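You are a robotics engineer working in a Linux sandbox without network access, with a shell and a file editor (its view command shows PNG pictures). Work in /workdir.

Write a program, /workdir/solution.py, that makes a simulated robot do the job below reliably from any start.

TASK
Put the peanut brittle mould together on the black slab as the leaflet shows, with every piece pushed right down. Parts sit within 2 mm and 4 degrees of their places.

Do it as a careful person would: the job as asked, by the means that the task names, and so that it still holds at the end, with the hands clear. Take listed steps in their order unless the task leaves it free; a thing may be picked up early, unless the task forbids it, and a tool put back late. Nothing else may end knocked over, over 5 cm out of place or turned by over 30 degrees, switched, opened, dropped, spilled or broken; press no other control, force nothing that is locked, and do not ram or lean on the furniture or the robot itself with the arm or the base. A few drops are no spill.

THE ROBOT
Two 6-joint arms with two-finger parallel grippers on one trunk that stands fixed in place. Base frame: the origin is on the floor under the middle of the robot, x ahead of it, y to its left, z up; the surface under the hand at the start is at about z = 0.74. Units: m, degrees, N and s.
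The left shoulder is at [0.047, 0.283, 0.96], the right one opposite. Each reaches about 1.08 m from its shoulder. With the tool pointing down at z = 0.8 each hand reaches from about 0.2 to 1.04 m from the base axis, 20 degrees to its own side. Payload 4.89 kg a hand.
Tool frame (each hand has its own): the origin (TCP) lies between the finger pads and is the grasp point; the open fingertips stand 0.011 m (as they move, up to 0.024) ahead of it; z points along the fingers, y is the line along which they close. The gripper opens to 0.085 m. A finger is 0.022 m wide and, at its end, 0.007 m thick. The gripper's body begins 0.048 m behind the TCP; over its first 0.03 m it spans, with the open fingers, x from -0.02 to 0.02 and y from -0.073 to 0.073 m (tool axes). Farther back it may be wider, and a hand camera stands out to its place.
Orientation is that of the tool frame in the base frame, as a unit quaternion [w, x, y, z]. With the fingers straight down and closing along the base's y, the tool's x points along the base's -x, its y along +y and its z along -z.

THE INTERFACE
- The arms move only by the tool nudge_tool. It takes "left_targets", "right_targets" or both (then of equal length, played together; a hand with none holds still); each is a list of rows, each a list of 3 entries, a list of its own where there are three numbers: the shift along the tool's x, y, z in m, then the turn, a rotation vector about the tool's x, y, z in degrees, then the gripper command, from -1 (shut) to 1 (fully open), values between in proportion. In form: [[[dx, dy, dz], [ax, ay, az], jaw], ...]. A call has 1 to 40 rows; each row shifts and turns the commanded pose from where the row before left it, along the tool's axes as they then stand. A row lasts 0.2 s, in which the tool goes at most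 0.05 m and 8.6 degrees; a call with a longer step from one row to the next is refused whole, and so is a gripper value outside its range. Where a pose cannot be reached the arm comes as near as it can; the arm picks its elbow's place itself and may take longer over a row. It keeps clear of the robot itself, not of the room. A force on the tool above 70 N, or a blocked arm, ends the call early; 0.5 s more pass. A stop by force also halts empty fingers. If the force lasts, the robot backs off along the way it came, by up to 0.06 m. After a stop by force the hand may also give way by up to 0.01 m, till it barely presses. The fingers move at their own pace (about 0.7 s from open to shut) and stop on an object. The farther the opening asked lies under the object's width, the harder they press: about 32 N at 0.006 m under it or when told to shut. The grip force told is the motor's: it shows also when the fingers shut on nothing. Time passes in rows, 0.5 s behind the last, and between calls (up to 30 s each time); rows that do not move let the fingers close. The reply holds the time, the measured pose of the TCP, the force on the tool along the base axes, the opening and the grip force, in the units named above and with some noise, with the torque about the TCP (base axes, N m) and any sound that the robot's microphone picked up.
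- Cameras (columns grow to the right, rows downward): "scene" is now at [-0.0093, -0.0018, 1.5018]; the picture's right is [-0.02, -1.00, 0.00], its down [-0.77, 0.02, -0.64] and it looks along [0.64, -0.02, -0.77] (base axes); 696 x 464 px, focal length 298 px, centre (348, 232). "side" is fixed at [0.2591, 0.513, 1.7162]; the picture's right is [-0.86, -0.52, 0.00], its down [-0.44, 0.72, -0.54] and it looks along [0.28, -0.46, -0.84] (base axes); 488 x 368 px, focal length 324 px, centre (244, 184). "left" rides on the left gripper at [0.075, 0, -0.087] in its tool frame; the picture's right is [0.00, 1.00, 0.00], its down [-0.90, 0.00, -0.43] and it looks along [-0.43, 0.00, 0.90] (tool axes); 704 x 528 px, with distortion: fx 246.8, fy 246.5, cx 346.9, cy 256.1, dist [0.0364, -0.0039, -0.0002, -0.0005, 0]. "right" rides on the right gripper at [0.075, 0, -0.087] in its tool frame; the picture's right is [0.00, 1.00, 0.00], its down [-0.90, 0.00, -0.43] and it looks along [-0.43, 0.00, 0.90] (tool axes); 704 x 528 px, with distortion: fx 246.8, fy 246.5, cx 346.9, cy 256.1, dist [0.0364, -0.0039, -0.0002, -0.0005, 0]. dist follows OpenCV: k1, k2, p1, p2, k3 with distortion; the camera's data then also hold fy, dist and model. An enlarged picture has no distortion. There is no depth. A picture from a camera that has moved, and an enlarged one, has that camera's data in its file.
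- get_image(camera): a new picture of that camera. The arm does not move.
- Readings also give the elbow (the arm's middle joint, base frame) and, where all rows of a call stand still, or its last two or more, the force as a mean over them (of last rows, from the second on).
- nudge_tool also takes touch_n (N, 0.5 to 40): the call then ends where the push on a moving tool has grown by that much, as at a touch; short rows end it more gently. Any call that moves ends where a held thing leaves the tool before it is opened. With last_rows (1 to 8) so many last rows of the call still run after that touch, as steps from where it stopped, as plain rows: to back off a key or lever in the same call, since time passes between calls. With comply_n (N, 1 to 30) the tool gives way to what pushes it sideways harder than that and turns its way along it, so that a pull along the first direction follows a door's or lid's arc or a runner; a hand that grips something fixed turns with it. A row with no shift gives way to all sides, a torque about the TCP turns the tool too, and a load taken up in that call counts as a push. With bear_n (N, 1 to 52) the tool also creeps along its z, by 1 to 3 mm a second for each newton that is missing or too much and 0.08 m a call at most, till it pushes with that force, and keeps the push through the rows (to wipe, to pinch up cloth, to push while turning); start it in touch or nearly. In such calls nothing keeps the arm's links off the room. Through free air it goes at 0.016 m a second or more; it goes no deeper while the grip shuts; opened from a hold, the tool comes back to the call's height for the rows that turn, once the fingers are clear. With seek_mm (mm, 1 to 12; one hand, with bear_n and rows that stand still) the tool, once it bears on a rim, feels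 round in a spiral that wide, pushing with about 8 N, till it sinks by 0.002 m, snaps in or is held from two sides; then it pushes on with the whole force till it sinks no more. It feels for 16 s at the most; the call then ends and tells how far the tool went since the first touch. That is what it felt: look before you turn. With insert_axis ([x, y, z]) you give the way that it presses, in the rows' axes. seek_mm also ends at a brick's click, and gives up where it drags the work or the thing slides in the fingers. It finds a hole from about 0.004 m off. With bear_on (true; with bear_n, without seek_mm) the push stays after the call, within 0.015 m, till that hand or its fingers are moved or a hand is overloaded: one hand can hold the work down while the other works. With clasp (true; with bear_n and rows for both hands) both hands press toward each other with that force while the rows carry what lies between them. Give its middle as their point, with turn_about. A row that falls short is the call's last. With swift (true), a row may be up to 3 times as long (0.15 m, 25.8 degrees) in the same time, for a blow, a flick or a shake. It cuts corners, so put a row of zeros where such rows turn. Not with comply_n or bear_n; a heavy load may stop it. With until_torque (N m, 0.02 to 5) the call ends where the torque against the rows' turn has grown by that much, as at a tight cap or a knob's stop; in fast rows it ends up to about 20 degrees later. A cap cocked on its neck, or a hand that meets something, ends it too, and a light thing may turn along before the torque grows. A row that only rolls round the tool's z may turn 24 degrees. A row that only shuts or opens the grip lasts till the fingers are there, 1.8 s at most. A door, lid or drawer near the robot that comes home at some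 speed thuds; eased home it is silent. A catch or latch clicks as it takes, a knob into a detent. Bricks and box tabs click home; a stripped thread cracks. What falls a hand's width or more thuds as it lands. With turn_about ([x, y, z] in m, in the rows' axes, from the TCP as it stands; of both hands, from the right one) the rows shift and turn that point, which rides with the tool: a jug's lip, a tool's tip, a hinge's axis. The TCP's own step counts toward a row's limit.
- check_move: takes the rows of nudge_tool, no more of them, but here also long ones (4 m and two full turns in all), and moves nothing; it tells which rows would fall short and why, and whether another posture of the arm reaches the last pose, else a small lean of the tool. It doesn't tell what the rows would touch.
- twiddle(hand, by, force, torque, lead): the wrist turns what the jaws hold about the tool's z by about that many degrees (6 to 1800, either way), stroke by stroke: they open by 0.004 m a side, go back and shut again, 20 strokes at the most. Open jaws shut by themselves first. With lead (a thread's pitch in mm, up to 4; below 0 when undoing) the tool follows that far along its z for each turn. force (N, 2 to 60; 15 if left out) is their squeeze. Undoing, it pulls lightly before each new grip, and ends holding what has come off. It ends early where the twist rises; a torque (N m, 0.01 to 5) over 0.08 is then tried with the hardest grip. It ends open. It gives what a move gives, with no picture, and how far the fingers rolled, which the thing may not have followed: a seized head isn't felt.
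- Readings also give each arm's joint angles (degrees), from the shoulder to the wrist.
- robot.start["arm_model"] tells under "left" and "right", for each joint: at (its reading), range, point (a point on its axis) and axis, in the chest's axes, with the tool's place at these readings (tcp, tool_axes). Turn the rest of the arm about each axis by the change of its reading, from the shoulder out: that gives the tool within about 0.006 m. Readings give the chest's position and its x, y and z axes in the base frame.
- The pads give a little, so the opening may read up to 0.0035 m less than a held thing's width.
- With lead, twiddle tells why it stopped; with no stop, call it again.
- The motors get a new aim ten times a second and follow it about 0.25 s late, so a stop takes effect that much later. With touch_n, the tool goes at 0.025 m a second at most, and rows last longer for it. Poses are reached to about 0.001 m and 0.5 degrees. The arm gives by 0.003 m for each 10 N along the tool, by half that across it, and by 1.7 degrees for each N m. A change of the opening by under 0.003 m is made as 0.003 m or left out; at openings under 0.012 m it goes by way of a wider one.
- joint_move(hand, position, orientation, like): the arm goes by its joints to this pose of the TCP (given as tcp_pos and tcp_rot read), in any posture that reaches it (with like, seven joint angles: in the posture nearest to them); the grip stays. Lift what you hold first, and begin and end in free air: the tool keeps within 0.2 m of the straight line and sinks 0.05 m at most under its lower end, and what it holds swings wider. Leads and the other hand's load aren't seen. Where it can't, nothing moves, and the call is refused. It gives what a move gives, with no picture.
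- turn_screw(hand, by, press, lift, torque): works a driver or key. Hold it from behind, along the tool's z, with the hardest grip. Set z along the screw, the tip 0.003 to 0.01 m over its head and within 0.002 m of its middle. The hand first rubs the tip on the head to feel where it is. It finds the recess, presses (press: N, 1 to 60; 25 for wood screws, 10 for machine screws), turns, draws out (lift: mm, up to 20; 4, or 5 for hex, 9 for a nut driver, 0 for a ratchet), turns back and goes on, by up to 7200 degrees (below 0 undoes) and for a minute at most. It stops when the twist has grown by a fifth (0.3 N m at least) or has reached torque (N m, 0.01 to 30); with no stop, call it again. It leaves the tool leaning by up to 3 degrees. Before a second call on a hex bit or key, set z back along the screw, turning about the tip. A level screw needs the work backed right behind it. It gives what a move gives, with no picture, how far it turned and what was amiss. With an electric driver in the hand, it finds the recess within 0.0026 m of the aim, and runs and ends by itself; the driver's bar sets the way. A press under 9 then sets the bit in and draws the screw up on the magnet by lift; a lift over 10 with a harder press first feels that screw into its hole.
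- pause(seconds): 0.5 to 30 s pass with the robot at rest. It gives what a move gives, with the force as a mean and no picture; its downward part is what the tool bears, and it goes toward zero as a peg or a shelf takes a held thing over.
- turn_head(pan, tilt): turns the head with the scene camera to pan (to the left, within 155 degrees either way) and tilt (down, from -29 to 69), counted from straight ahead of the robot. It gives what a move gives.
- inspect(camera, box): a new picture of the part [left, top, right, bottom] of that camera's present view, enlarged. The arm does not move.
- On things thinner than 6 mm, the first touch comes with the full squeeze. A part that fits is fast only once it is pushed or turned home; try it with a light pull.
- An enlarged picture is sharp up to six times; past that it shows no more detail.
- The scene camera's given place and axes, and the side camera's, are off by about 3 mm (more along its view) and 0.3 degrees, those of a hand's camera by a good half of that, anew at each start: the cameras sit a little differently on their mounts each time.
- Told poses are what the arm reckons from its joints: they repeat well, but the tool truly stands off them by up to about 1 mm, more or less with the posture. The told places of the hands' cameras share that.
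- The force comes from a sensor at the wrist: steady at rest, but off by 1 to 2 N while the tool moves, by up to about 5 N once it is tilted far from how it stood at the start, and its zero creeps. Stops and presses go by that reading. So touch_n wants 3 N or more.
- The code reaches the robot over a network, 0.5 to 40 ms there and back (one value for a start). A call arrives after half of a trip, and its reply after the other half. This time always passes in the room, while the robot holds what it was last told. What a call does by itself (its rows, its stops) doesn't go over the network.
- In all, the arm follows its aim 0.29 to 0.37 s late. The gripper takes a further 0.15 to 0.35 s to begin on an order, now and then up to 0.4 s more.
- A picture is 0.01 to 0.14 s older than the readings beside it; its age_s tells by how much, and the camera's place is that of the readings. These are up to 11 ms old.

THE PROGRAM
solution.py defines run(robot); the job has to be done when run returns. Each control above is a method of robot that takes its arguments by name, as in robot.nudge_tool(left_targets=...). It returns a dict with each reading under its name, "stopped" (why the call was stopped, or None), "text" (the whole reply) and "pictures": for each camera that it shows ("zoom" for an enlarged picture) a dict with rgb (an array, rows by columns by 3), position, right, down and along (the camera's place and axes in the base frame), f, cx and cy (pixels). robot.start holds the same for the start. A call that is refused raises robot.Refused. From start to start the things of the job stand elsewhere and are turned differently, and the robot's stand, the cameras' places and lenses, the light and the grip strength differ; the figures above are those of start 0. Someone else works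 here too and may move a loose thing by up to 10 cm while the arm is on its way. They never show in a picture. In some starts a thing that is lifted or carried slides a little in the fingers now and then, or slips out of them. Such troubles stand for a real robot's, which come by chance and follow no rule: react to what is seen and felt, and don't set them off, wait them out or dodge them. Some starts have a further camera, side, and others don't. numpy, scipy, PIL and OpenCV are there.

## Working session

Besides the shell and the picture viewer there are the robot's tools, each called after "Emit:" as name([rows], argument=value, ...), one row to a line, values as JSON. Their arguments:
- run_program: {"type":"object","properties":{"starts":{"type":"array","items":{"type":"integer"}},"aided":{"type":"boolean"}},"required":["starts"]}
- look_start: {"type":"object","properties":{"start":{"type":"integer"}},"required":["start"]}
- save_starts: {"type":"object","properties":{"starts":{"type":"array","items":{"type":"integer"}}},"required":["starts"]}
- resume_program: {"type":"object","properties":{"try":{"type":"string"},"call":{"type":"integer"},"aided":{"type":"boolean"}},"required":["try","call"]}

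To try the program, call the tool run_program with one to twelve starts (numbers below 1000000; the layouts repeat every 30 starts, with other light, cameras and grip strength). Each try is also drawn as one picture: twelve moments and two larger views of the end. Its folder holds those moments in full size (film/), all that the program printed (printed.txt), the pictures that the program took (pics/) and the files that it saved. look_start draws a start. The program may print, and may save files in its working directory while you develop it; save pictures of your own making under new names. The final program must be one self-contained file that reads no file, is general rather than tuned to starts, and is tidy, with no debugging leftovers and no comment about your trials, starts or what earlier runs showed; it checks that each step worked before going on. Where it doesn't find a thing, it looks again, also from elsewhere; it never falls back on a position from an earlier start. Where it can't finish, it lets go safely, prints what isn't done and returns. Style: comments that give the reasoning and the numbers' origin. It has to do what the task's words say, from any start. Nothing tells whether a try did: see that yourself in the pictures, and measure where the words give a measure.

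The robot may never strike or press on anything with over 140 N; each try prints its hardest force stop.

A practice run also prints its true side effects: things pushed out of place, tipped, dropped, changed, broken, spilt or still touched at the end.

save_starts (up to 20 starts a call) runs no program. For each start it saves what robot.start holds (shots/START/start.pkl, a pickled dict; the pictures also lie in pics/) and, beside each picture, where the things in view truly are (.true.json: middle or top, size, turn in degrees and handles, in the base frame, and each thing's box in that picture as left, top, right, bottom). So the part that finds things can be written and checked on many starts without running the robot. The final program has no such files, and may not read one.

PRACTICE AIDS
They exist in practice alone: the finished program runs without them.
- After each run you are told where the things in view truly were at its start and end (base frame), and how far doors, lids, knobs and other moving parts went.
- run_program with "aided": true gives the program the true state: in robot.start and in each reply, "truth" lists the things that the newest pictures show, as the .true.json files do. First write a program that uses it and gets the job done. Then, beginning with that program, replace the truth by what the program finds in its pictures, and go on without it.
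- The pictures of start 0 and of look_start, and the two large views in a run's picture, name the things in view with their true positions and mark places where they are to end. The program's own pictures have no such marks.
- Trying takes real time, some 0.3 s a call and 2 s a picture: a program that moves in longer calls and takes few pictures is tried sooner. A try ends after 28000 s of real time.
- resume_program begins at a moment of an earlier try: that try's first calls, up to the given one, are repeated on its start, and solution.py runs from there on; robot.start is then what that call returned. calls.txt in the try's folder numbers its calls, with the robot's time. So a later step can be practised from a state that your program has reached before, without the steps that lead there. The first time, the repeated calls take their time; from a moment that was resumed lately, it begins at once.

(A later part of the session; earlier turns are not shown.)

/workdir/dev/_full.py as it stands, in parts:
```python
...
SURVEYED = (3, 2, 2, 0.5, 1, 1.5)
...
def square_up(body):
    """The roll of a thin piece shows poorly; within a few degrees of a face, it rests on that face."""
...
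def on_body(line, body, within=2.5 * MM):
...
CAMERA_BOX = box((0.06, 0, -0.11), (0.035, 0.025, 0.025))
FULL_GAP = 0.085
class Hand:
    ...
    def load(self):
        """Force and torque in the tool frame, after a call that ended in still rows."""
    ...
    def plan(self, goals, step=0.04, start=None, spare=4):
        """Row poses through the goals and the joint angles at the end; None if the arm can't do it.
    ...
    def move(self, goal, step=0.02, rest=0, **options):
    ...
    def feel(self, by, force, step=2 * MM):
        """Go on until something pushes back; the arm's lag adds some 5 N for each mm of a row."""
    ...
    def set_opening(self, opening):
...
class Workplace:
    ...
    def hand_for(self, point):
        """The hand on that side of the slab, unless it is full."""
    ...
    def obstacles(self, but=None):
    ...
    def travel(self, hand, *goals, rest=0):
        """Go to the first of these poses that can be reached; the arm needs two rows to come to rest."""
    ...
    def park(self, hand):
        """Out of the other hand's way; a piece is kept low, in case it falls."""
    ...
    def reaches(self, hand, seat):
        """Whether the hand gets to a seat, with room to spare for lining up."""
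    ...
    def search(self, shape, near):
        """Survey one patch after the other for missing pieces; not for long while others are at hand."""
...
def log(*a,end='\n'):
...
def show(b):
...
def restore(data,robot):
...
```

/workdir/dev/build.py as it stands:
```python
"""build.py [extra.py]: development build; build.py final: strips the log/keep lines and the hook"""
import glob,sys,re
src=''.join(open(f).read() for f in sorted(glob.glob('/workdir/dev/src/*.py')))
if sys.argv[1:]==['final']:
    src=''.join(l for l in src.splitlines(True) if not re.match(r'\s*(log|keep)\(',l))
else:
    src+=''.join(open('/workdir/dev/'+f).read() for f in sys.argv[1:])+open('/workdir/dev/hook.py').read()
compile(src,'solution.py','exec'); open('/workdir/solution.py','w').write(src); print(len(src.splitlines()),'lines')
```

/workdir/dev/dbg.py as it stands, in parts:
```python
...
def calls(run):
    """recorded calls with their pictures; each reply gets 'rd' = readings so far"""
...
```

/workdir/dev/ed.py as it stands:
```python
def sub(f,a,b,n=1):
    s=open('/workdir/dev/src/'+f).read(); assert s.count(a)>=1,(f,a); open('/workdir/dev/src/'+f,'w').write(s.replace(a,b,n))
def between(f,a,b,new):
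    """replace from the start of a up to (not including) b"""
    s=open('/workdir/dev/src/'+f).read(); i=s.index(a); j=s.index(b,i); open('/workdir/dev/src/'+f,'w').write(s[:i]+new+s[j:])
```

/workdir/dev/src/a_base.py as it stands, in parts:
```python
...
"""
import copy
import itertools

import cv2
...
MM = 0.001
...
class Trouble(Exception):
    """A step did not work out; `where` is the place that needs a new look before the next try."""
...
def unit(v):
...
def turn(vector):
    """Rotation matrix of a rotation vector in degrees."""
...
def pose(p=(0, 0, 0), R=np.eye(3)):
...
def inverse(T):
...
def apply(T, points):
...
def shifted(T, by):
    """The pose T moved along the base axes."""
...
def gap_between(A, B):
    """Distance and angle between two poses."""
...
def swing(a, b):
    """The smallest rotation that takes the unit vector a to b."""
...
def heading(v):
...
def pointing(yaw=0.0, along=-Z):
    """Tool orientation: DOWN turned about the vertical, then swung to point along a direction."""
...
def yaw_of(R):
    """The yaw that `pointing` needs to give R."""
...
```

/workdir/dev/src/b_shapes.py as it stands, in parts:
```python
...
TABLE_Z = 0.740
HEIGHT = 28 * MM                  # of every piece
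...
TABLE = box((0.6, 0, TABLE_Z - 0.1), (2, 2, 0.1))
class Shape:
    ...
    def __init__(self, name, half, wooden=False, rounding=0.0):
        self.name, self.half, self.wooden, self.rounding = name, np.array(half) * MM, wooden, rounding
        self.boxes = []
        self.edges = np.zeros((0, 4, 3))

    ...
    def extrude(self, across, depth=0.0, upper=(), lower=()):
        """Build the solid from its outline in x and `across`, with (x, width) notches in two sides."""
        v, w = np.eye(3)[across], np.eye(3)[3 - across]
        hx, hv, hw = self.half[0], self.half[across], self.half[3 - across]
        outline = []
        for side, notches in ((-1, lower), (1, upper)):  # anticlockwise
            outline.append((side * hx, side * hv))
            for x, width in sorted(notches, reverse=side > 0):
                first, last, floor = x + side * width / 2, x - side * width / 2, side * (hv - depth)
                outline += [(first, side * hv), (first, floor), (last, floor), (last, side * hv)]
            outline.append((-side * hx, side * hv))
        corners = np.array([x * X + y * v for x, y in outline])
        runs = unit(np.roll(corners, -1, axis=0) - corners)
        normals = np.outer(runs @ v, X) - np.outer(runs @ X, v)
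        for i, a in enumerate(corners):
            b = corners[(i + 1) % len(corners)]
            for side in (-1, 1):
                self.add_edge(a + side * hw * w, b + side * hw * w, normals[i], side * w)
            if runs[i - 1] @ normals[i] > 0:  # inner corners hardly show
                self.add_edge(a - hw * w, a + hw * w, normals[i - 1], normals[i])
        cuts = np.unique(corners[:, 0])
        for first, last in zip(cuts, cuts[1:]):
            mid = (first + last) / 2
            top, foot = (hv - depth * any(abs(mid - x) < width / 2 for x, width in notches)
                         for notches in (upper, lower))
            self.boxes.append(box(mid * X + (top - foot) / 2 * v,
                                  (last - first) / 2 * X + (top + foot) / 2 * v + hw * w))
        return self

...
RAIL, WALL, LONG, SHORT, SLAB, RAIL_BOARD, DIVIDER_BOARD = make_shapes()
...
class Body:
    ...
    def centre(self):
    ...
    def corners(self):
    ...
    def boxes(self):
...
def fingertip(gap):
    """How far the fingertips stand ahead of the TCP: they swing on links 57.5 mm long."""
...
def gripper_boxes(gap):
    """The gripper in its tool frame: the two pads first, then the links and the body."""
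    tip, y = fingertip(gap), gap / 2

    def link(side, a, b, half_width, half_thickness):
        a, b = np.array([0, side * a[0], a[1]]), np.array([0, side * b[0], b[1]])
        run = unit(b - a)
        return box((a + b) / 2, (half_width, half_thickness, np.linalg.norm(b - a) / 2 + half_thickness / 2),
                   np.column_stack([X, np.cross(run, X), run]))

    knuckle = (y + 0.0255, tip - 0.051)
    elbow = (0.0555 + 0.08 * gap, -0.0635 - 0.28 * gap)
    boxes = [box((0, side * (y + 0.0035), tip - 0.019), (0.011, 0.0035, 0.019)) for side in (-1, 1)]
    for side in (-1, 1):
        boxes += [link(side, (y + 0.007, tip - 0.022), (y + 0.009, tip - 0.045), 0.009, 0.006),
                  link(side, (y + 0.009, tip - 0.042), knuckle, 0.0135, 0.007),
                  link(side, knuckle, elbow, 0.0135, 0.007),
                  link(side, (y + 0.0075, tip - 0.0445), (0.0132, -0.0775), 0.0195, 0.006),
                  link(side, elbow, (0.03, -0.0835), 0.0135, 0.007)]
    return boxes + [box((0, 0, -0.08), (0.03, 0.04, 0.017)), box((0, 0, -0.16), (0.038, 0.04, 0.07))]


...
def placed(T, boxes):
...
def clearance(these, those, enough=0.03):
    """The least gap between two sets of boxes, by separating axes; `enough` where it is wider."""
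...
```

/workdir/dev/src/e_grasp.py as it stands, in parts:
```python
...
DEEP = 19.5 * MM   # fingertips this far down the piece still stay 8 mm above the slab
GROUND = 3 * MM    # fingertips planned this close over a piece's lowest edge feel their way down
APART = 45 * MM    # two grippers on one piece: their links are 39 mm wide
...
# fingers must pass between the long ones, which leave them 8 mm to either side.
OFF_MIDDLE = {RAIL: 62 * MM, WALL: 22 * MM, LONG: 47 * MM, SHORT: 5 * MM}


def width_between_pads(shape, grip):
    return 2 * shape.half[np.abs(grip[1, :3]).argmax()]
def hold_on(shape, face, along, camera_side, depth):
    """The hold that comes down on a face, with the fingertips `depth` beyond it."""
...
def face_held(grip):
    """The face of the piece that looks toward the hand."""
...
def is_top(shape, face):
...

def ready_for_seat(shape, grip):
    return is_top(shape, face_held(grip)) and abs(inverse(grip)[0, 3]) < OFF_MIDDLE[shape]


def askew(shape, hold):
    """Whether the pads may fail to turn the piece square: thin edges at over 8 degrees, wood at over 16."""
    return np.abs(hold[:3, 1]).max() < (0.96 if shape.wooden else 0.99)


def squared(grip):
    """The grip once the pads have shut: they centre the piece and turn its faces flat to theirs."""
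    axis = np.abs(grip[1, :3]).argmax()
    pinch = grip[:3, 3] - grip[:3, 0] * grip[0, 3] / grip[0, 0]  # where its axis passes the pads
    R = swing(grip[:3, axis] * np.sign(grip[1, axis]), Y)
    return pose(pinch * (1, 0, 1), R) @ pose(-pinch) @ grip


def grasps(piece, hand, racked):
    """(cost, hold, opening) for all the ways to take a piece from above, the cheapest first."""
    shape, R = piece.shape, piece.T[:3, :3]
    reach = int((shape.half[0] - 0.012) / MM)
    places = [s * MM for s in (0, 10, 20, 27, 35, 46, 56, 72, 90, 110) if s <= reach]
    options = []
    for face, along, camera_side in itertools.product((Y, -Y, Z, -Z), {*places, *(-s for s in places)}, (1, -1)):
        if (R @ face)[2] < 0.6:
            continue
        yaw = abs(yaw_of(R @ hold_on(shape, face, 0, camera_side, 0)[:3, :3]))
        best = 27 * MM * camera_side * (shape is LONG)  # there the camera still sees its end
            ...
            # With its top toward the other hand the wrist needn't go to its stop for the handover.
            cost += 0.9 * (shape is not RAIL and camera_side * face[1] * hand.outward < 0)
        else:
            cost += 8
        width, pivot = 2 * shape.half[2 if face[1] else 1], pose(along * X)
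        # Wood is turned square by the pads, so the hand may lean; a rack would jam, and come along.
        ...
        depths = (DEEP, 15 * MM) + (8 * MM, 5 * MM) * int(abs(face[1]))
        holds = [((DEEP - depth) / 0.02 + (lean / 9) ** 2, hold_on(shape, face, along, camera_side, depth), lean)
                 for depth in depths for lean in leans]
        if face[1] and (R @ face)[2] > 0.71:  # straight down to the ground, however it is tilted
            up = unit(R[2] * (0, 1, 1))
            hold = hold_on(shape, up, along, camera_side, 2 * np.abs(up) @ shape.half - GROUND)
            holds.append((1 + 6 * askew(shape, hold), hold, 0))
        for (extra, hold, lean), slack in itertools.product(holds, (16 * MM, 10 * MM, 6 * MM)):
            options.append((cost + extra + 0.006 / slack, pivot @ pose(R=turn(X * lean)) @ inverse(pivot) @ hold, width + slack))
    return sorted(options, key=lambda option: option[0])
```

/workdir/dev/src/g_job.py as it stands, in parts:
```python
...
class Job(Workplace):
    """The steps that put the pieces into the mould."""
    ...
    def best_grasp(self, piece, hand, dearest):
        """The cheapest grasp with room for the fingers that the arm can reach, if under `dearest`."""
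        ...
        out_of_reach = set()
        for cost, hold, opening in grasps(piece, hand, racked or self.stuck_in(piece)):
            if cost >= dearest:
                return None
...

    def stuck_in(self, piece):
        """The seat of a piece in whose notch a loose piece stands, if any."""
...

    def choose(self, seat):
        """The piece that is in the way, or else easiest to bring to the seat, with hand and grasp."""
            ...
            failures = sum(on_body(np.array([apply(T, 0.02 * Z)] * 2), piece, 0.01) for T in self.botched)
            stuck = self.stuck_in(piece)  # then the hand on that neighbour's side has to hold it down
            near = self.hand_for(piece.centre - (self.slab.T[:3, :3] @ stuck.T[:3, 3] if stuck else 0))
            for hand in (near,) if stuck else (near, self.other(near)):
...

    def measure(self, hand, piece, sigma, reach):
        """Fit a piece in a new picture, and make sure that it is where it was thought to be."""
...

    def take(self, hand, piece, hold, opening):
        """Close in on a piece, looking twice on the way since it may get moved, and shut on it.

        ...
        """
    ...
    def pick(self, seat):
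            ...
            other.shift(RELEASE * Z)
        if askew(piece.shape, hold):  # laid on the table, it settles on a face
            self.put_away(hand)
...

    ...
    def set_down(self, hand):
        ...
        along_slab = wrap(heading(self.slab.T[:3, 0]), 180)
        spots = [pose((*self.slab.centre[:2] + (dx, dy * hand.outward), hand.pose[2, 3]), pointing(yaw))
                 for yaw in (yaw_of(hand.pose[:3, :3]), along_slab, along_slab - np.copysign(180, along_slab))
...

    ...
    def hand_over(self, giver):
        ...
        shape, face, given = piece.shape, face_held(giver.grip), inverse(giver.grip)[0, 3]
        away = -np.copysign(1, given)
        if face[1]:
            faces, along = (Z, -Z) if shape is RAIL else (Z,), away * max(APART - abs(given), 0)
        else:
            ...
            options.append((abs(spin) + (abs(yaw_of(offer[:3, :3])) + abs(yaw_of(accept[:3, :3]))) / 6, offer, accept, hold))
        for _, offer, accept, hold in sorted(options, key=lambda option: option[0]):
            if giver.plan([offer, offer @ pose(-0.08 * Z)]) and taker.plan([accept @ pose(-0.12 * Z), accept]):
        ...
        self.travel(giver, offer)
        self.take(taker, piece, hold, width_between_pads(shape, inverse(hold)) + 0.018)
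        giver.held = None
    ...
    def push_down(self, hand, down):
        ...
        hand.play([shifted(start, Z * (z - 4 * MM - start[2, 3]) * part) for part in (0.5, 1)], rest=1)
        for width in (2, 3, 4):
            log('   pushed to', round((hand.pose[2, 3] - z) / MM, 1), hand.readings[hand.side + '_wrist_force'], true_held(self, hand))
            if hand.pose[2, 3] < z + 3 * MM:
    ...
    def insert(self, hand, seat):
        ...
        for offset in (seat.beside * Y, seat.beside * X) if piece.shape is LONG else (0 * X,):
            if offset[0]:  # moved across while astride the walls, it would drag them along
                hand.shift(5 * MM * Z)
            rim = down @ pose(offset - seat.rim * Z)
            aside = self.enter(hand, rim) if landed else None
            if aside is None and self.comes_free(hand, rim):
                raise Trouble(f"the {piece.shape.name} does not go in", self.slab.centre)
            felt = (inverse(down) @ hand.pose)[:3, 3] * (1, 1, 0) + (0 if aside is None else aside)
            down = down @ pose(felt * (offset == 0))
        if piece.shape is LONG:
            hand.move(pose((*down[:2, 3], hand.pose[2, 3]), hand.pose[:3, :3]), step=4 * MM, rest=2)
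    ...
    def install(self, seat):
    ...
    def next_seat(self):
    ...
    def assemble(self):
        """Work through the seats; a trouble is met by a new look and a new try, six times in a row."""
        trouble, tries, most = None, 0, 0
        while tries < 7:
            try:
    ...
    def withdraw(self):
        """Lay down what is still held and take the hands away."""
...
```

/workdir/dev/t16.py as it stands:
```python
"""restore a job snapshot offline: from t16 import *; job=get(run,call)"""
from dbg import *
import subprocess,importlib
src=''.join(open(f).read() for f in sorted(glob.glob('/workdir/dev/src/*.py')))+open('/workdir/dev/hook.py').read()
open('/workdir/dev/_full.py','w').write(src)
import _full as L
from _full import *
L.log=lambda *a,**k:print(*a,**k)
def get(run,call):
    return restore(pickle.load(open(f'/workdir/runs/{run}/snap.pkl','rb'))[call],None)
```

```bash
cd /workdir/dev; python3 - <<'EOF'
from ed import *
# 1 the fingers' backs
sub('b_shapes.py','''        boxes += [link(side, (y + 0.007, tip - 0.022), (y + 0.009, tip - 0.045), 0.009, 0.006),
''','''        # A finger's back slopes out by 0.45 mm for each mm from its tip.
        boxes += [link(side, (y + 0.0045, tip - 0.003), (y + 0.026, tip - 0.051), 0.011, 0.003),
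                  link(side, (y + 0.007, tip - 0.022), (y + 0.009, tip - 0.045), 0.009, 0.006),
''')
sub('b_shapes.py','''        self.boxes = []
''','''        self.boxes, self.notches = [], []
''')
sub('b_shapes.py','''        outline = []
''','''        outline, self.notches = [], [x for x, _ in (*upper, *lower)]
''')
sub('a_base.py','import copy\nimport itertools\n','import collections\nimport copy\nimport itertools\n')
# 2 grasps
sub('e_grasp.py','''OFF_MIDDLE = {RAIL: 62 * MM, WALL: 22 * MM, LONG: 47 * MM, SHORT: 5 * MM}
''','''OFF_MIDDLE = {RAIL: 62 * MM, WALL: 22 * MM, LONG: 47 * MM, SHORT: 5 * MM}

Grasp = collections.namedtuple("Grasp", "cost hold opening grounded")
''')
between('e_grasp.py','def ready_for_seat','def askew','''def ready_for_seat(shape, grip):
    """Held square by its top, near its middle, and with the fingertips some mm short of its foot."""
    along, _, height = np.abs(inverse(grip)[:3, 3])
    return is_top(shape, face_held(grip)) and along < OFF_MIDDLE[shape] and height > 15 * MM and abs(grip[2, 0]) < 0.15


''')
sub('e_grasp.py','''def squared(grip):
    """The grip once the pads have shut: they centre the piece and turn its faces flat to theirs."""
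    axis = np.abs(grip[1, :3]).argmax()
''','''def squared(grip, axis):
    """The grip once the pads have shut across an axis of the piece: they centre it and turn it square."""
''')
sub('e_grasp.py','''def grasps(piece, hand, racked):
    """(cost, hold, opening) for all the ways to take a piece from above, the cheapest first."""
''','''def grounded_hold(piece, along, camera_side):
    """The cost and the hold that go straight down to the ground round a lying piece, however it is tilted."""
    shape, up = piece.shape, unit(piece.T[2, :3] * (0, 1, 1))
    hold = hold_on(shape, up, along, camera_side, 2 * np.abs(up) @ shape.half - GROUND)
    cost = 1 + 6 * askew(shape, hold)
    if shape.wooden:
        return cost, hold
    # Level fingertips ride up over a 3 mm edge, but their corners bite.  So the wrist leans outward;
    # the corners should miss the slots, and bear only 0.06 N m of the weight's lever.
    out = -camera_side if along < 0 else camera_side
    corner = np.array([out * 11 * MM, 0, fingertip(HEIGHT)])
    hold = hold @ pose(corner - out * 7 * MM * X, turn(-out * 20 * Y)) @ pose(-corner)
    return cost + 3 * any(abs(along - x) < 7 * MM for x in shape.notches) + abs(along) * shape.half[0] / 0.0018, hold


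def grasps(piece, hand, racked):
    """All the ways to take a piece from above, the cheapest first."""
''')
between('e_grasp.py','        holds = [((DEEP','    return sorted(options','''        holds = [((DEEP - depth) / 0.02 + (lean / 9) ** 2,
                  pivot @ pose(R=turn(X * lean)) @ inverse(pivot) @ hold_on(shape, face, along, camera_side, depth), False)
                 for depth in depths for lean in leans]
        if face[1] and (R @ face)[2] > 0.71:
            holds.append((*grounded_hold(piece, along, camera_side), True))
        options += [Grasp(cost + extra + 0.006 / slack, hold, width + slack, grounded)
                    for extra, hold, grounded in holds for slack in (16 * MM, 10 * MM, 6 * MM)]
''')
sub('e_grasp.py','key=lambda option: option[0])','key=lambda grasp: grasp.cost)')

between('g_job.py','        for cost, hold, opening in grasps(','    def stuck_in','''        for grasp in grasps(piece, hand, racked or self.stuck_in(piece)):
            if grasp.cost >= dearest:
                return None
            T, width = piece.T @ grasp.hold, width_between_pads(piece.shape, inverse(grasp.hold))
            key = (*grasp.hold[:3, :2].round(2).flat, grasp.hold[0, 3].round(3))
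            if (key in out_of_reach or any(np.less(gap_between(T, other), (0.008, 25)).all() for other in self.botched[-3:])
                    or any(clearance(placed(T, gripper_boxes(gap) + [CAMERA_BOX]), fixed, 0.002) < MM
                           for gap in (grasp.opening, width))):
                continue
            if above and hand.plan([T @ pose(-0.12 * Z), T, shifted(T, 0.07 * Z)], 0.08, (above[0][-1], above[1])):
                return grasp
            out_of_reach.add(key)
        return None

''')
between('g_job.py','    def choose(self, seat):','    def measure(','''    def choose(self, pieces, seat):
        """The piece that is easiest to bring to the seat, with hand and grasp; None if there is no grasp."""
        best, dearest = None, 50
        for piece in pieces:
            raised = placed(pose(6 * MM * Z), piece.boxes())
            covered = clearance(raised, [part for other in self.loose if other is not piece for part in other.boxes()] + [TABLE]) < -MM
            failures = sum(on_body(np.array([apply(T, 0.02 * Z)] * 2), piece, 0.01) for T in self.botched)
            stuck = self.stuck_in(piece)  # then the hand on that neighbour's side has to hold it down
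            near = self.hand_for(piece.centre - (self.slab.T[:3, :3] @ stuck.T[:3, 3] if stuck else 0))
            for hand in (near,) if stuck else (near, self.other(near)):
                extra = 20 * covered + 2 * (hand is not near) + 10 * np.linalg.norm(piece.centre - self.slab.centre) + 5 * failures
                grasp = self.best_grasp(piece, hand, dearest - extra)
                if grasp:
                    last = hand if ready_for_seat(piece.shape, inverse(grasp.hold)) else self.other(hand)
                    cost = grasp.cost + extra + 12 * (not self.reaches(last, seat))
                    if cost < dearest:
                        dearest, best = cost, (hand, piece, grasp)
        log('choose', *((best[0].side, show(best[1]), 'cost', round(dearest, 1), 'hold', (best[2].hold[:3, 3] / MM).round(), best[2].hold[:3, 2].round(2), round(best[2].opening, 3), best[2].grounded) if best else ('nothing', [show(p) for p in pieces])))
        return best

    def pushes(self, piece):
        """(cost, start, shift) for the shut fingers to push a piece lengthwise, if possible into the open."""
        fixed, fingers = self.obstacles(but=piece), gripper_boxes(0) + [CAMERA_BOX]
        lying = placed(pose(Z * (TABLE_Z - piece.corners[:, 2].min())), piece.boxes())
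        for run in (piece.T[:3, 0], -piece.T[:3, 0]):
            way, tail = unit(run * (1, 1, 0)), piece.centre - run * piece.shape.half[0]
            tail[2] = max(tail[2] - np.abs(piece.T[2, 1:3]) @ piece.shape.half[1:], TABLE_Z)
            stages = []  # how far it can go, and whether it then has 20 mm of room all round
            for shift in np.arange(0, 0.4, 0.01)[:, None] * way:
                if (clearance(placed(pose(shift), piece.boxes()), fixed) < -2.5 * MM or (stages and stages[-1][1])
                        or (piece.corners + shift)[:, 0].min() < 0.33):  # the table's near edge
                    break
                stages.append((shift + 9 * MM * way, clearance(placed(pose(shift), lying), fixed[1:]) > 0.02))
            for rise, aside, yaw in itertools.product((1.5, 3, 6, 11), (0, -5, 5, -10, 10), (0, 180)):
                start = pose(tail - 0.02 * way + (np.cross(Z, way) * aside + Z * rise) * MM + Z * fingertip(0),
                             pointing(heading(way) + yaw))
                free = list(itertools.takewhile(
                    lambda stage: clearance(placed(shifted(start, stage[0]), fingers), fixed, 0.002) > MM, [(0 * X, False), *stages]))
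                if len(free) > 3 and clearance(placed(shifted(start, 0.015 * way), fingers[:2]), piece.boxes()) < -MM:
                    shift, in_open = free[-1]
                    length = np.linalg.norm(shift)
                    yield (length if in_open else 1 - length) + (rise + abs(aside)) * MM + abs(yaw_of(start[:3, :3])) / 1e4, start, shift

    def push_clear(self, piece):
        """Slide a piece out of a place that leaves no room for the fingers."""
        self.loose.remove(piece)
        near = self.hand_for(piece.centre)
        for (_, start, shift), hand in itertools.product(sorted(self.pushes(piece), key=lambda push: push[0])[:8],
                                                         (near, self.other(near))):
            if hand.plan([shifted(start, 0.06 * Z), start, shifted(start, shift)], 0.08):
                break
        else:
            raise Trouble(f"no {piece.shape.name} can be got hold of", piece.centre)
        log('push', hand.side, (start[:3, 3] / MM).round(), (shift / MM).round())
        self.park(self.other(hand))
        hand.opening = 0
        self.travel(hand, shifted(start, 0.06 * Z), rest=3)
        hand.feel(Z * (start[2, 3] - 1.5 * MM - hand.pose[2, 3]), 4)
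        if hand.pose[2, 3] > start[2, 3] + 3 * MM:
            raise Trouble("the fingers met something on their way down", piece.centre)
        hand.shift(MM * Z)
        hand.feel(shift, 5, 4 * MM)
        self.last_seen[piece.shape] = piece.centre + hand.pose[:3, 3] - start[:3, 3]
        log('   pushed by', ((hand.pose[:3, 3] - start[:3, 3]) / MM).round())
        hand.shift(0.06 * Z - 8 * MM * unit(shift))

''')
between('g_job.py','    def take(self, hand, piece, hold, opening):','        stuck = self.stuck_in(piece)\n        if stuck:  # the fits','''    def take(self, hand, piece, grasp):
        """Close in on a piece, looking twice on the way since it may get moved, and shut on it.

        Returns the hand's load from before it touched the piece.
        """
        shape, hold = piece.shape, grasp.hold
        hand.opening = FULL_GAP
        self.travel(hand, piece.T @ hold @ pose(-0.12 * Z), rest=2)
        self.measure(hand, piece, SURVEYED, 5 * MM)
        hand.opening = grasp.opening
        hand.move(piece.T @ hold @ pose(-0.037 * Z), rest=3)
        unloaded = hand.load
        self.measure(hand, piece, (1, 1, 0.5, 0.3, 0.3, 0.5), 3 * MM)
        square_up(piece)  # drawn out aslant, it would shove its rack
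        hand.move(piece.T @ hold @ pose(-0.032 * Z), touch_n=5)
        goal = piece.T @ hold @ pose(Z * (GROUND + 6 * MM) * grasp.grounded)
        if hand.feel(goal[:3, 3] - hand.pose[:3, 3], 4, MM if grasp.grounded else 2 * MM):
            short = (inverse(hand.pose) @ piece.T @ hold)[2, 3]
            log('   touched, short by', round(short / MM, 1))
            if short > 4 * MM:
                raise Trouble("the fingers met something on their way down", piece.centre)
        axis = 1 + np.abs(hold[1:3, 1]).argmax()
        if grasp.grounded:  # shut at full speed, the fingers may jump over a thin edge
            hand.set_opening(2 * shape.half[axis] - 2 * MM)
        hand.set_opening(0)
        log('   shut', hand.gap, (inverse(hand.pose) @ piece.T)[:3, 3].round(4))
        if askew(shape, hold) and abs(hand.gap - 2 * shape.half[1]) < MM:  # they have rolled it onto its edge
            axis, piece.T = 1, shifted(piece.T, Z * (HEIGHT / 2 - np.abs(piece.T[2, 1:3]) @ shape.half[1:]))
        if not shape.half[axis] < hand.gap < 2 * shape.half[axis] + 2.5 * MM:
            raise Trouble(f"the fingers did not get the {shape.name}", piece.centre)
        hand.held, hand.grip = piece, squared(inverse(hand.pose) @ piece.T, axis)
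        return unloaded

    def pick(self, seat):
        """Lift a piece for the seat; returns the hand, or None if it only has been laid out better."""
        self.search(seat.shape, self.last_seen[seat.shape])
        pieces = sorted((piece for piece in self.loose if piece.shape is seat.shape),
                        key=lambda piece: np.linalg.norm(piece.centre - self.slab.centre))
        if not pieces:
            raise Trouble(f"no {seat.shape.name} can be seen")
        in_the_way = [piece for piece in pieces if clearance(piece.boxes(), [(self.slab.T, SLAB.half + (0, 0, 0.1))]) < 0]
        choice = self.choose(in_the_way or pieces, seat)
        if choice is None:
            self.botched = []
            self.push_clear((in_the_way or pieces)[0])
            return None
        hand, piece, grasp = choice
        other = self.other(hand)
        self.park(other)
        self.botched.append(piece.T @ grasp.hold)
        try:
            unloaded = self.take(hand, piece, grasp)
        finally:  # it is in the hand now, or has to be looked for anew
            self.loose.remove(piece)
''')
sub('g_job.py','''        if askew(piece.shape, hold):  # laid on the table, it settles on a face''','''        if askew(piece.shape, grasp.hold) and face_held(hand.grip) @ grasp.hold[:3, 2] < -0.7:  # on the table it settles''')
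sub('g_job.py','''        spots = [pose((*self.slab.centre[:2] + (dx, dy * hand.outward), hand.pose[2, 3]), pointing(yaw))''','''        level = swing(hand.grip[:3, 0] * np.sign(hand.grip[0, 0]), X)
        spots = [pose((*self.slab.centre[:2] + (dx, dy * hand.outward), hand.pose[2, 3]), pointing(yaw) @ level)''')
sub('g_job.py','''        away = -np.copysign(1, given)
''','''        away = -np.copysign(1, apply(inverse(giver.grip), -0.1 * Z)[0])  # from the giver's wrist
''')
sub('g_job.py','away * max(APART - abs(given), 0)','away * max(APART + away * given, 0)')
sub('g_job.py','self.take(taker, piece, hold, width_between_pads(shape, inverse(hold)) + 0.018)','self.take(taker, piece, Grasp(0, hold, width_between_pads(shape, inverse(hold)) + 0.018, False))')
# long
sub('g_job.py','''        for width in (2, 3, 4):
''','''        for width in (3, 5, 7) if hand.held.shape is LONG else (2, 3, 4):  # the arm yields more to its lever
''')
sub('g_job.py','''            if offset[0]:  # moved across while astride the walls, it would drag them along
                hand.shift(5 * MM * Z)
            rim = down @ pose(offset - seat.rim * Z)
''','''            rim = down @ pose(offset - seat.rim * Z)
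            if offset[0]:  # it is lifted for the way across, so as not to drag the walls along
                hand.shift(5 * MM * Z)
                if hand.move(shifted(rim, 2.5 * MM * Z), step=2 * MM, touch_n=6):
                    log('   a wall has come along')
                    break  # a wall sticks in its notch already
''')
sub('g_job.py','while tries < 7:','while tries < 12:')
sub('g_job.py','six times in a row','a dozen times in a row')
EOF
cat > t21.py <<'EOF'
"""t21.py RUN CALL.. : what pick would do at these snapshots"""
from t16 import *
for a in sys.argv[1:]:
    run,call=a.split(':'); job=get(run,int(call)); seat=job.next_seat(); t=time.time()
    pieces=sorted((p for p in job.loose if p.shape is seat.shape),key=lambda p:np.linalg.norm(p.centre-job.slab.centre))
    way=[p for p in pieces if clearance(p.boxes(),[(job.slab.T,SLAB.half+(0,0,.1))])<0]
    print('==',a,end=' '); c=job.choose(way or pieces,seat)
    if c is None and pieces:
        P=sorted(job.pushes((way or pieces)[0]),key=lambda p:p[0])
        for p in P[:2]: print('   push',round(p[0],3),(p[1][:3,3]*1e3).round(),round(yaw_of(p[1][:3,:3])),(p[2]*1e3).round())
    print('   %.1fs'%(time.time()-t))
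EOF
python3 t21.py 043_start33:435 043_start32:397 043_start44:603 043_start36:764 043_start44:912 043_start35:234 043_start44:42 043_start44:108 043_start36:676 | cut -c1-220
```

```text
== 043_start33:435 choose right long divider  [515.4  -8.5 742.3] yaw    1.34 pitch  0.03 roll -89.14 cost 26.7 hold [-12. -28.   0.] [ 0.34  0.94 -0.01] 0.044 True
   0.7s
== 043_start32:397 choose left long divider  [632.5 334.5 750.2] yaw   20.59 pitch  0.21 roll  89.69 cost 15.9 hold [12. 28.  0.] [-0.34 -0.94 -0.01] 0.044 True
   0.5s
== 043_start44:603 choose right short divider [659.1   5.  788.7] yaw  177.88 pitch  0.41 roll  90.77 cost 14.7 hold [-48.  28.  -0.] [ 0.34 -0.94  0.01] 0.044 True
   0.2s
== 043_start36:764 choose nothing ['short divider [575.5 -97.9 746.6] yaw   -0.04 pitch  0.08 roll -119.31']
   push 0.824 [664. -98. 767.] 0 [-179.    0.   -0.]
   push 0.827 [664. -98. 770.] 0 [-179.    0.   -0.]
   1.1s
== 043_start44:912 choose nothing ['short divider [669.5 -85.2 750.3] yaw   -5.56 pitch  0.40 roll -50.45']
   push 0.261 [758. -94. 776.] -6 [-248.   24.   -0.]
   push 0.266 [757. -99. 776.] -6 [-248.   24.   -0.]
   1.3s
== 043_start35:234 choose nothing ['end wall      [ 617.8 -282.6  761.3] yaw    0.31 pitch  0.36 roll  57.96']
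   push 0.18 [ 706. -282.  785.] 0 [-169.   -1.   -0.]
   push 0.185 [ 706. -277.  785.] 0 [-169.   -1.   -0.]
   1.0s
== 043_start44:42 choose left rail          [663.7 382.8 762.8] yaw -170.55 pitch -0.22 roll 179.66 cost 9.3 hold [-10.   2. -23.] [ 0.   -0.09  1.  ] 0.03 False
   0.4s
== 043_start44:108 choose left rail          [663.8 382.4 763.1] yaw -170.55 pitch -0.18 roll 179.89 cost 14.3 hold [ 10.   2. -23.] [ 0.   -0.09  1.  ] 0.03 False
   0.2s
== 043_start36:676 choose right short divider [6.104e+02 3.000e-01 7.893e+02] yaw -176.95 pitch -0.31 roll  90.47 cost 12.6 hold [46. 20.  0.] [ 0. -1.  0.] 0.044 False
   0.1s
```

```bash
cd /workdir/dev; python3 - <<'EOF'
from ed import *
sub('g_job.py','''        if askew(piece.shape, grasp.hold) and face_held(hand.grip) @ grasp.hold[:3, 2] < -0.7:  # on the table it settles''','''        if askew(piece.shape, grasp.hold) and face_held(hand.grip)[1]:  # laid on the table, it settles on a face''')
EOF
cat > multi.py <<'EOF'
"""multi.py COUNT RUN:CALL.. : build a program that resumes any of these snapshots and stops after COUNT more pieces"""
import sys,pickle,base64,zlib,subprocess
S={}
for a in sys.argv[2:]:
    run,n=a.split(':'); run='/workdir/runs/'+run; n=int(n); rd={}
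    for _,_,r in pickle.load(open(run+'/calls.pkl','rb'))[:n+1]: rd={**rd,**r}
    S[(round(rd['left_tcp_pos'][1],2),round(rd['right_tcp_pos'][0],2),round(rd['time_s']))]=pickle.load(open(run+'/snap.pkl','rb'))[n]
open('/workdir/dev/x_state.py','w').write('''
import base64,zlib,pickle
STATES=pickle.loads(zlib.decompress(base64.b64decode(%r)))
class Enough(Exception): pass
def run(robot):
    ts=robot.start.get('time_s') or float(open('now.txt').read()) if 0 else robot.start.get('time_s')
    if ts is None: robot.start.update(robot.pause(seconds=0.5)); ts=robot.start['time_s']
    job=restore(STATES[min(STATES,key=lambda k:abs(k[2]-ts))],robot); job.readings.update(robot.start)
    n=len(job.seated); install=Job.install
    def limited(s,seat):
        if len(s.seated)>=n+%s: raise Enough
        install(s,seat)
    Job.install=limited
    try: trouble=job.assemble()
    except Enough: trouble='enough'
    job.withdraw(); print(trouble)
'''%(base64.b64encode(zlib.compress(pickle.dumps(S))),sys.argv[1]))
print(list(S)); subprocess.run(['python3','/workdir/dev/build.py','x_state.py'])
EOF
python3 multi.py 1 043_start33:435 043_start32:397 043_start44:603 043_start36:764 043_start44:912 043_start35:234 043_start44:42
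```

```text
2019 lines
[(0.49, 0.62, 961), (0.17, 0.42, 884), (0.44, 0.61, 1274), (0.08, 0.42, 1688), (0.44, 0.63, 1858), (0.35, 0.76, 491), (0.35, 0.42, 83)]
```

Emit:
resume_program(try="043_start33", call=435, aided=true)

```text
start 33: the program ran to its end; ended at 1366 s after 172 calls; force stops 1, the hardest at 87 N; side effects: mould long b is still touched; picture: runs/049_start33/film.png
truly, at the start (base frame, m): stone slab middle [0.744, 0.13, 0.759], turned -85.0 degrees; grooved rail middle [0.665, 0.538, 0.761], turned -25.0 degrees; grooved rail middle [0.744, 0.432, 0.764], turned -178.0 degrees; long divider middle [0.746, 0.384, 0.764], turned 2.0 degrees; long divider middle [0.747, 0.34, 0.764], turned 2.0 degrees; end wall middle [0.749, -0.354, 0.762], turned -100.0 degrees; end wall middle [0.665, -0.387, 0.754], turned 135.0 degrees; short divider middle [0.725, -0.075, 0.764], turned 0.0 degrees; short divider middle [0.725, -0.114, 0.764], turned 0.0 degrees; short divider middle [0.725, -0.153, 0.764], turned 0.0 degrees; short divider middle [0.725, -0.192, 0.764], turned 0.0 degrees; short divider middle [0.725, -0.231, 0.764], turned 0.0 degrees; divider board middle [0.725, -0.195, 0.75], turned -90.0 degrees; rail board middle [0.745, 0.414, 0.75], turned -88.0 degrees
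truly, at the end (base frame, m): stone slab middle [0.507, 0.381, 0.759], turned -77.0 degrees; grooved rail middle [0.436, 0.365, 0.772], turned 103.0 degrees; grooved rail middle [0.578, 0.398, 0.772], turned -77.0 degrees; long divider middle [0.526, 0.386, 0.783], turned -77.0 degrees; long divider middle [0.557, 0.153, 0.765], turned -84.0 degrees; end wall middle [0.483, 0.486, 0.772], turned -167.0 degrees; end wall middle [0.53, 0.276, 0.792], turned -167.0 degrees; short divider middle [0.725, -0.075, 0.764], turned 0.0 degrees; short divider middle [0.725, -0.114, 0.764], turned 0.0 degrees; short divider middle [0.725, -0.153, 0.764], turned 0.0 degrees; short divider middle [0.725, -0.192, 0.764], turned 0.0 degrees; short divider middle [0.725, -0.231, 0.764], turned 0.0 degrees; napkin middle [0.506, -0.579, 0.755], its own corners [[0.532, -0.554, 0.74], [0.576, -0.614, 0.759], [0.518, -0.71, 0.741], [0.395, -0.489, 0.741]], 38% lying open; divider board middle [0.725, -0.195, 0.75], turned -90.0 degrees
The left hand could not withdraw: the table does not feel free where it looked so
the table does not feel free where it looked so
```

Emit:
resume_program(try="043_start35", call=234, aided=true)

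```text
start 35: the program ran to its end; ended at 802 s after 124 calls; force stops 1, the hardest at 70 N; side effects: none; picture: runs/050_start35/film.png
truly, at the start (base frame, m): stone slab middle [0.639, -0.013, 0.759], turned -95.0 degrees; grooved rail middle [0.575, 0.372, 0.764], turned 169.0 degrees; grooved rail middle [0.653, 0.298, 0.764], turned 175.0 degrees; long divider middle [0.649, 0.251, 0.764], turned -5.0 degrees; long divider middle [0.645, 0.207, 0.764], turned -5.0 degrees; end wall middle [0.637, -0.417, 0.764], turned 1.0 degrees; end wall middle [0.583, -0.509, 0.76], turned 37.0 degrees; short divider middle [0.635, -0.22, 0.764], turned 1.0 degrees; short divider middle [0.635, -0.259, 0.764], turned 1.0 degrees; short divider middle [0.635, -0.298, 0.764], turned 1.0 degrees; short divider middle [0.636, -0.337, 0.764], turned 1.0 degrees; short divider middle [0.636, -0.376, 0.764], turned 1.0 degrees; rail board middle [0.651, 0.28, 0.75], turned -95.0 degrees; divider board middle [0.636, -0.34, 0.75], turned -89.0 degrees; leaflet middle [0.92, -0.02, 0.873], turned -90.0 degrees
truly, at the end (base frame, m): stone slab middle [0.64, -0.012, 0.759], turned -95.0 degrees; grooved rail middle [0.567, -0.007, 0.772], turned 85.0 degrees; grooved rail middle [0.713, -0.018, 0.772], turned -95.0 degrees; long divider middle [0.649, 0.25, 0.764], turned -5.0 degrees; long divider middle [0.645, 0.207, 0.764], turned -5.0 degrees; end wall middle [0.649, 0.095, 0.772], turned -5.0 degrees; end wall middle [0.632, -0.12, 0.772], turned 175.0 degrees; short divider middle [0.635, -0.22, 0.764], turned 1.0 degrees; short divider middle [0.635, -0.259, 0.764], turned 1.0 degrees; short divider middle [0.635, -0.298, 0.764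], turned 1.0 degrees; short divider middle [0.636, -0.337, 0.764], turned 1.0 degrees; short divider middle [0.636, -0.376, 0.764], turned 1.0 degrees; napkin middle [0.406, -0.729, 0.755], its own corners [[0.432, -0.704, 0.74], [0.476, -0.764, 0.759], [0.418, -0.86, 0.741], [0.295, -0.639, 0.741]], 38% lying open; rail board middle [0.651, 0.28, 0.75], turned -95.0 degrees; divider board middle [0.636, -0.34, 0.75], turned -89.0 degrees
enough
```

```bash
cd /workdir; for r in 049 050; do grep -v "measure" runs/${r}_*/log.txt | cut -c1-170 | head -40; done
```

```text
[0] choose right long divider  [515.4  -8.5 742.3] yaw    1.34 pitch  0.03 roll -89.14 cost 26.7 hold [-12. -28.   0.] [ 0.34  0.94 -0.01] 0.044 True
[6]    touched, short by -3.6
[8]    shut 0.0281 [-0.001  -0.0005  0.028 ]
[9]    weight [ 0.2 -0.   1.1]
[9] hand over right [-0. -1. -0.] -0.01 yaws -8 0
[10] TROUBLE a long divider slipped out of the fingers
[19]    found long divider  [525.2  -9.4 742.4] yaw   16.29 pitch  0.27 roll -88.20 17.7
[19] choose right long divider  [525.2  -9.4 742.4] yaw   16.29 pitch  0.27 roll -88.20 cost 26.4 hold [ 12. -27.   1.] [-0.34  0.94 -0.03] 0.044 True
[25]    touched, short by -3.2
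[27]    shut 0.0 [-0.0007  0.0009  0.0303]
[27] TROUBLE the fingers did not get the long divider
[36]    found long divider  [527.9 -17.5 742.3] yaw -164.17 pitch -0.02 roll  88.91 17.2
[36] choose right long divider  [527.9 -17.5 742.3] yaw -164.17 pitch -0.02 roll  88.91 cost 26.5 hold [-12.  27.   1.] [ 0.34 -0.94 -0.02] 0.044 True
[42]    touched, short by -3.3
[44]    shut 0.0275 [-0.002   0.0003  0.0279]
[45]    weight [ 0.1 -0.5  0.9]
[45] hand over right [0. 1. 0.] -0.011 yaws -157 15
[54]    shut 0.0032 [-0.0339 -0.0001  0.019 ]
[59]    line up: arm [-0.67 -1.52 -1.55] [0.18 0.03 0.03] met 0.62
[59]       in hand [ 2.5  -0.4   0.26] [0.   0.02 0.02] [0.7  0.24]
[61]    landed [  0.3   5.2 -23.8] [-0.01 -0.28 -0.05] true [19, 48] 
[63] TROUBLE the long divider does not go in
[65]       STOP t 1131.2 stopped in row 19 (left hand): the force on the tool passed its limit at 87 N (the readings are from after the
[67] TROUBLE the left arm did not get there: None
[69] TROUBLE a long divider slipped out of the fingers
[78]    found long divider  [505.7 389.6 812.1] yaw  106.48 pitch -3.89 roll -16.49 3.6
[78]    found long divider  [531.2 387.9 785.4] yaw  103.66 pitch -4.31 roll   1.15 3.3
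[78] choose left long divider  [505.7 389.6 812.1] yaw  106.48 pitch -3.89 roll -16.49 cost 4.1 hold [27.  0. 19.] [ 0.  0. -1.] 0.019 False
[85]    shut 0.0032 [-0.027   0.001   0.0186]
[86]    weight [ 1.7 -2.2  3.5]
[87] TROUBLE the long divider does not come free
[96]    found long divider  [507.9 383.9 808. ] yaw  -75.01 pitch  7.41 roll  19.43 4.0
[96]    found long divider  [530.4 387.2 782.5] yaw  -76.78 pitch  3.86 roll   0.04 3.6
[96] choose left long divider  [507.9 383.9 808. ] yaw  -75.01 pitch  7.41 roll  19.43 cost 9.3 hold [-20.   0.  19.] [ 0.  0. -1.] 0.019 False
[103]    shut 0.0029 [-0.02   -0.0006  0.0186]
[104]    weight [ 2.6 -0.7  4.4]
[105] TROUBLE the long divider does not come free
[114]    found long divider  [508.6 382.9 804.4] yaw  -74.41 pitch  6.75 roll  19.30 4.7
[114] choose left long divider  [508.6 382.9 804.4] yaw  -74.41 pitch  6.75 roll  19.30 cost 14.3 hold [-35.   0.  19.] [ 0.  0. -1.] 0.019 False
[121]    shut 0.0029 [-0.0346 -0.0003  0.0184]
[0] choose nothing ['end wall      [ 617.8 -282.6  761.3] yaw    0.31 pitch  0.36 roll  57.96']
[0] push right [ 706. -282.  785.] [-169.   -1.   -0.]
[5]    pushed by [-169.   -1.    0.]
[12]    found end wall      [ 500.7 -283.5  752.4] yaw    0.18 pitch  4.70 roll  89.17 8.9
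[12] choose right end wall      [ 500.7 -283.5  752.4] yaw    0.18 pitch  4.70 roll  89.17 cost 8.7 hold [35. 14.  0.] [ 0. -1.  0.] 0.044 False
[19]    shut 0.028 [0.0349 0.0004 0.0142]
[20]    weight [ 0.  -0.1  0.6]
[20] hand over right [0. 1. 0.] 0.035 yaws 165 -15
[28]    shut 0.01 [0.0097 0.0003 0.0186]
[33]    line up: arm [ 0.12 -0.03 -0.7 ] [-0.01 -0.09  0.11] met 0.71
[33]       in hand [-0.75 -0.09 -1.08] [0.   0.01 0.04] [0.77 0.47]
[35]    landed [ -0.3   6.6 -27.7] [ 0.22  0.2  -0.25] true [28, 56] 
[39]    enter [0.1 0.1 2.4] [ 0.3  0.2 -0.5] -1.6 true [26, 54] 
[40]    pushed to 2.8 [-4.6, 2.9, 13.2] true [3, 31] g4:37 e4:35 
[45]    pressed 3 3.3 0.0
[49]    pressed 3 0.3 0.0
[54]    hold 0 right [57] sank 0.3 [  0.7  -1.4 -44.1] 2
[60]    pressed 2 0.0 -0.3
[64]    hold 1 right [67] sank 0.2 [  3.8  -2.1 -43.9] 2
[70]    pressed 2 2.9 0.1
[74]    pressed 2 0.2 -0.1
[78]    hold 0 left [79] sank 0.1 [  2.    1.4 -32.5] 0
[82]    pressed 3 3.8 -0.8
[86]    pressed 3 -1.0 -1.0
[90]    hold 1 left [93] sank 0.2 [  4.    0.2 -44.6] 2
[96]    pressed 3 -0.5 -0.7
[100]    hold 0 right [103] sank 0.0 [  2.6  -2.2 -43.9] 2
[106]    pressed 2 -0.3 -0.4
[110]    hold 1 right [113] sank 0.1 [  2.9  -2.2 -44.1] 2
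[116]    pressed 2 -0.2 -0.2
[121] mould [0.85 0.86] r(0.9 0.0|0.72) r(0.6 0.0|0.82) e(0.2 0.0|0.76) e(0.2 0.0|0.73)
[121]    TRUE [0.64, -0.012] r0(0 0 0 t0) r1(1 -0 0 t0) e2(1 1 0 t0) e3(-0 1 0 t0)
[124] real 520 cpu 4 sim 801.6
```

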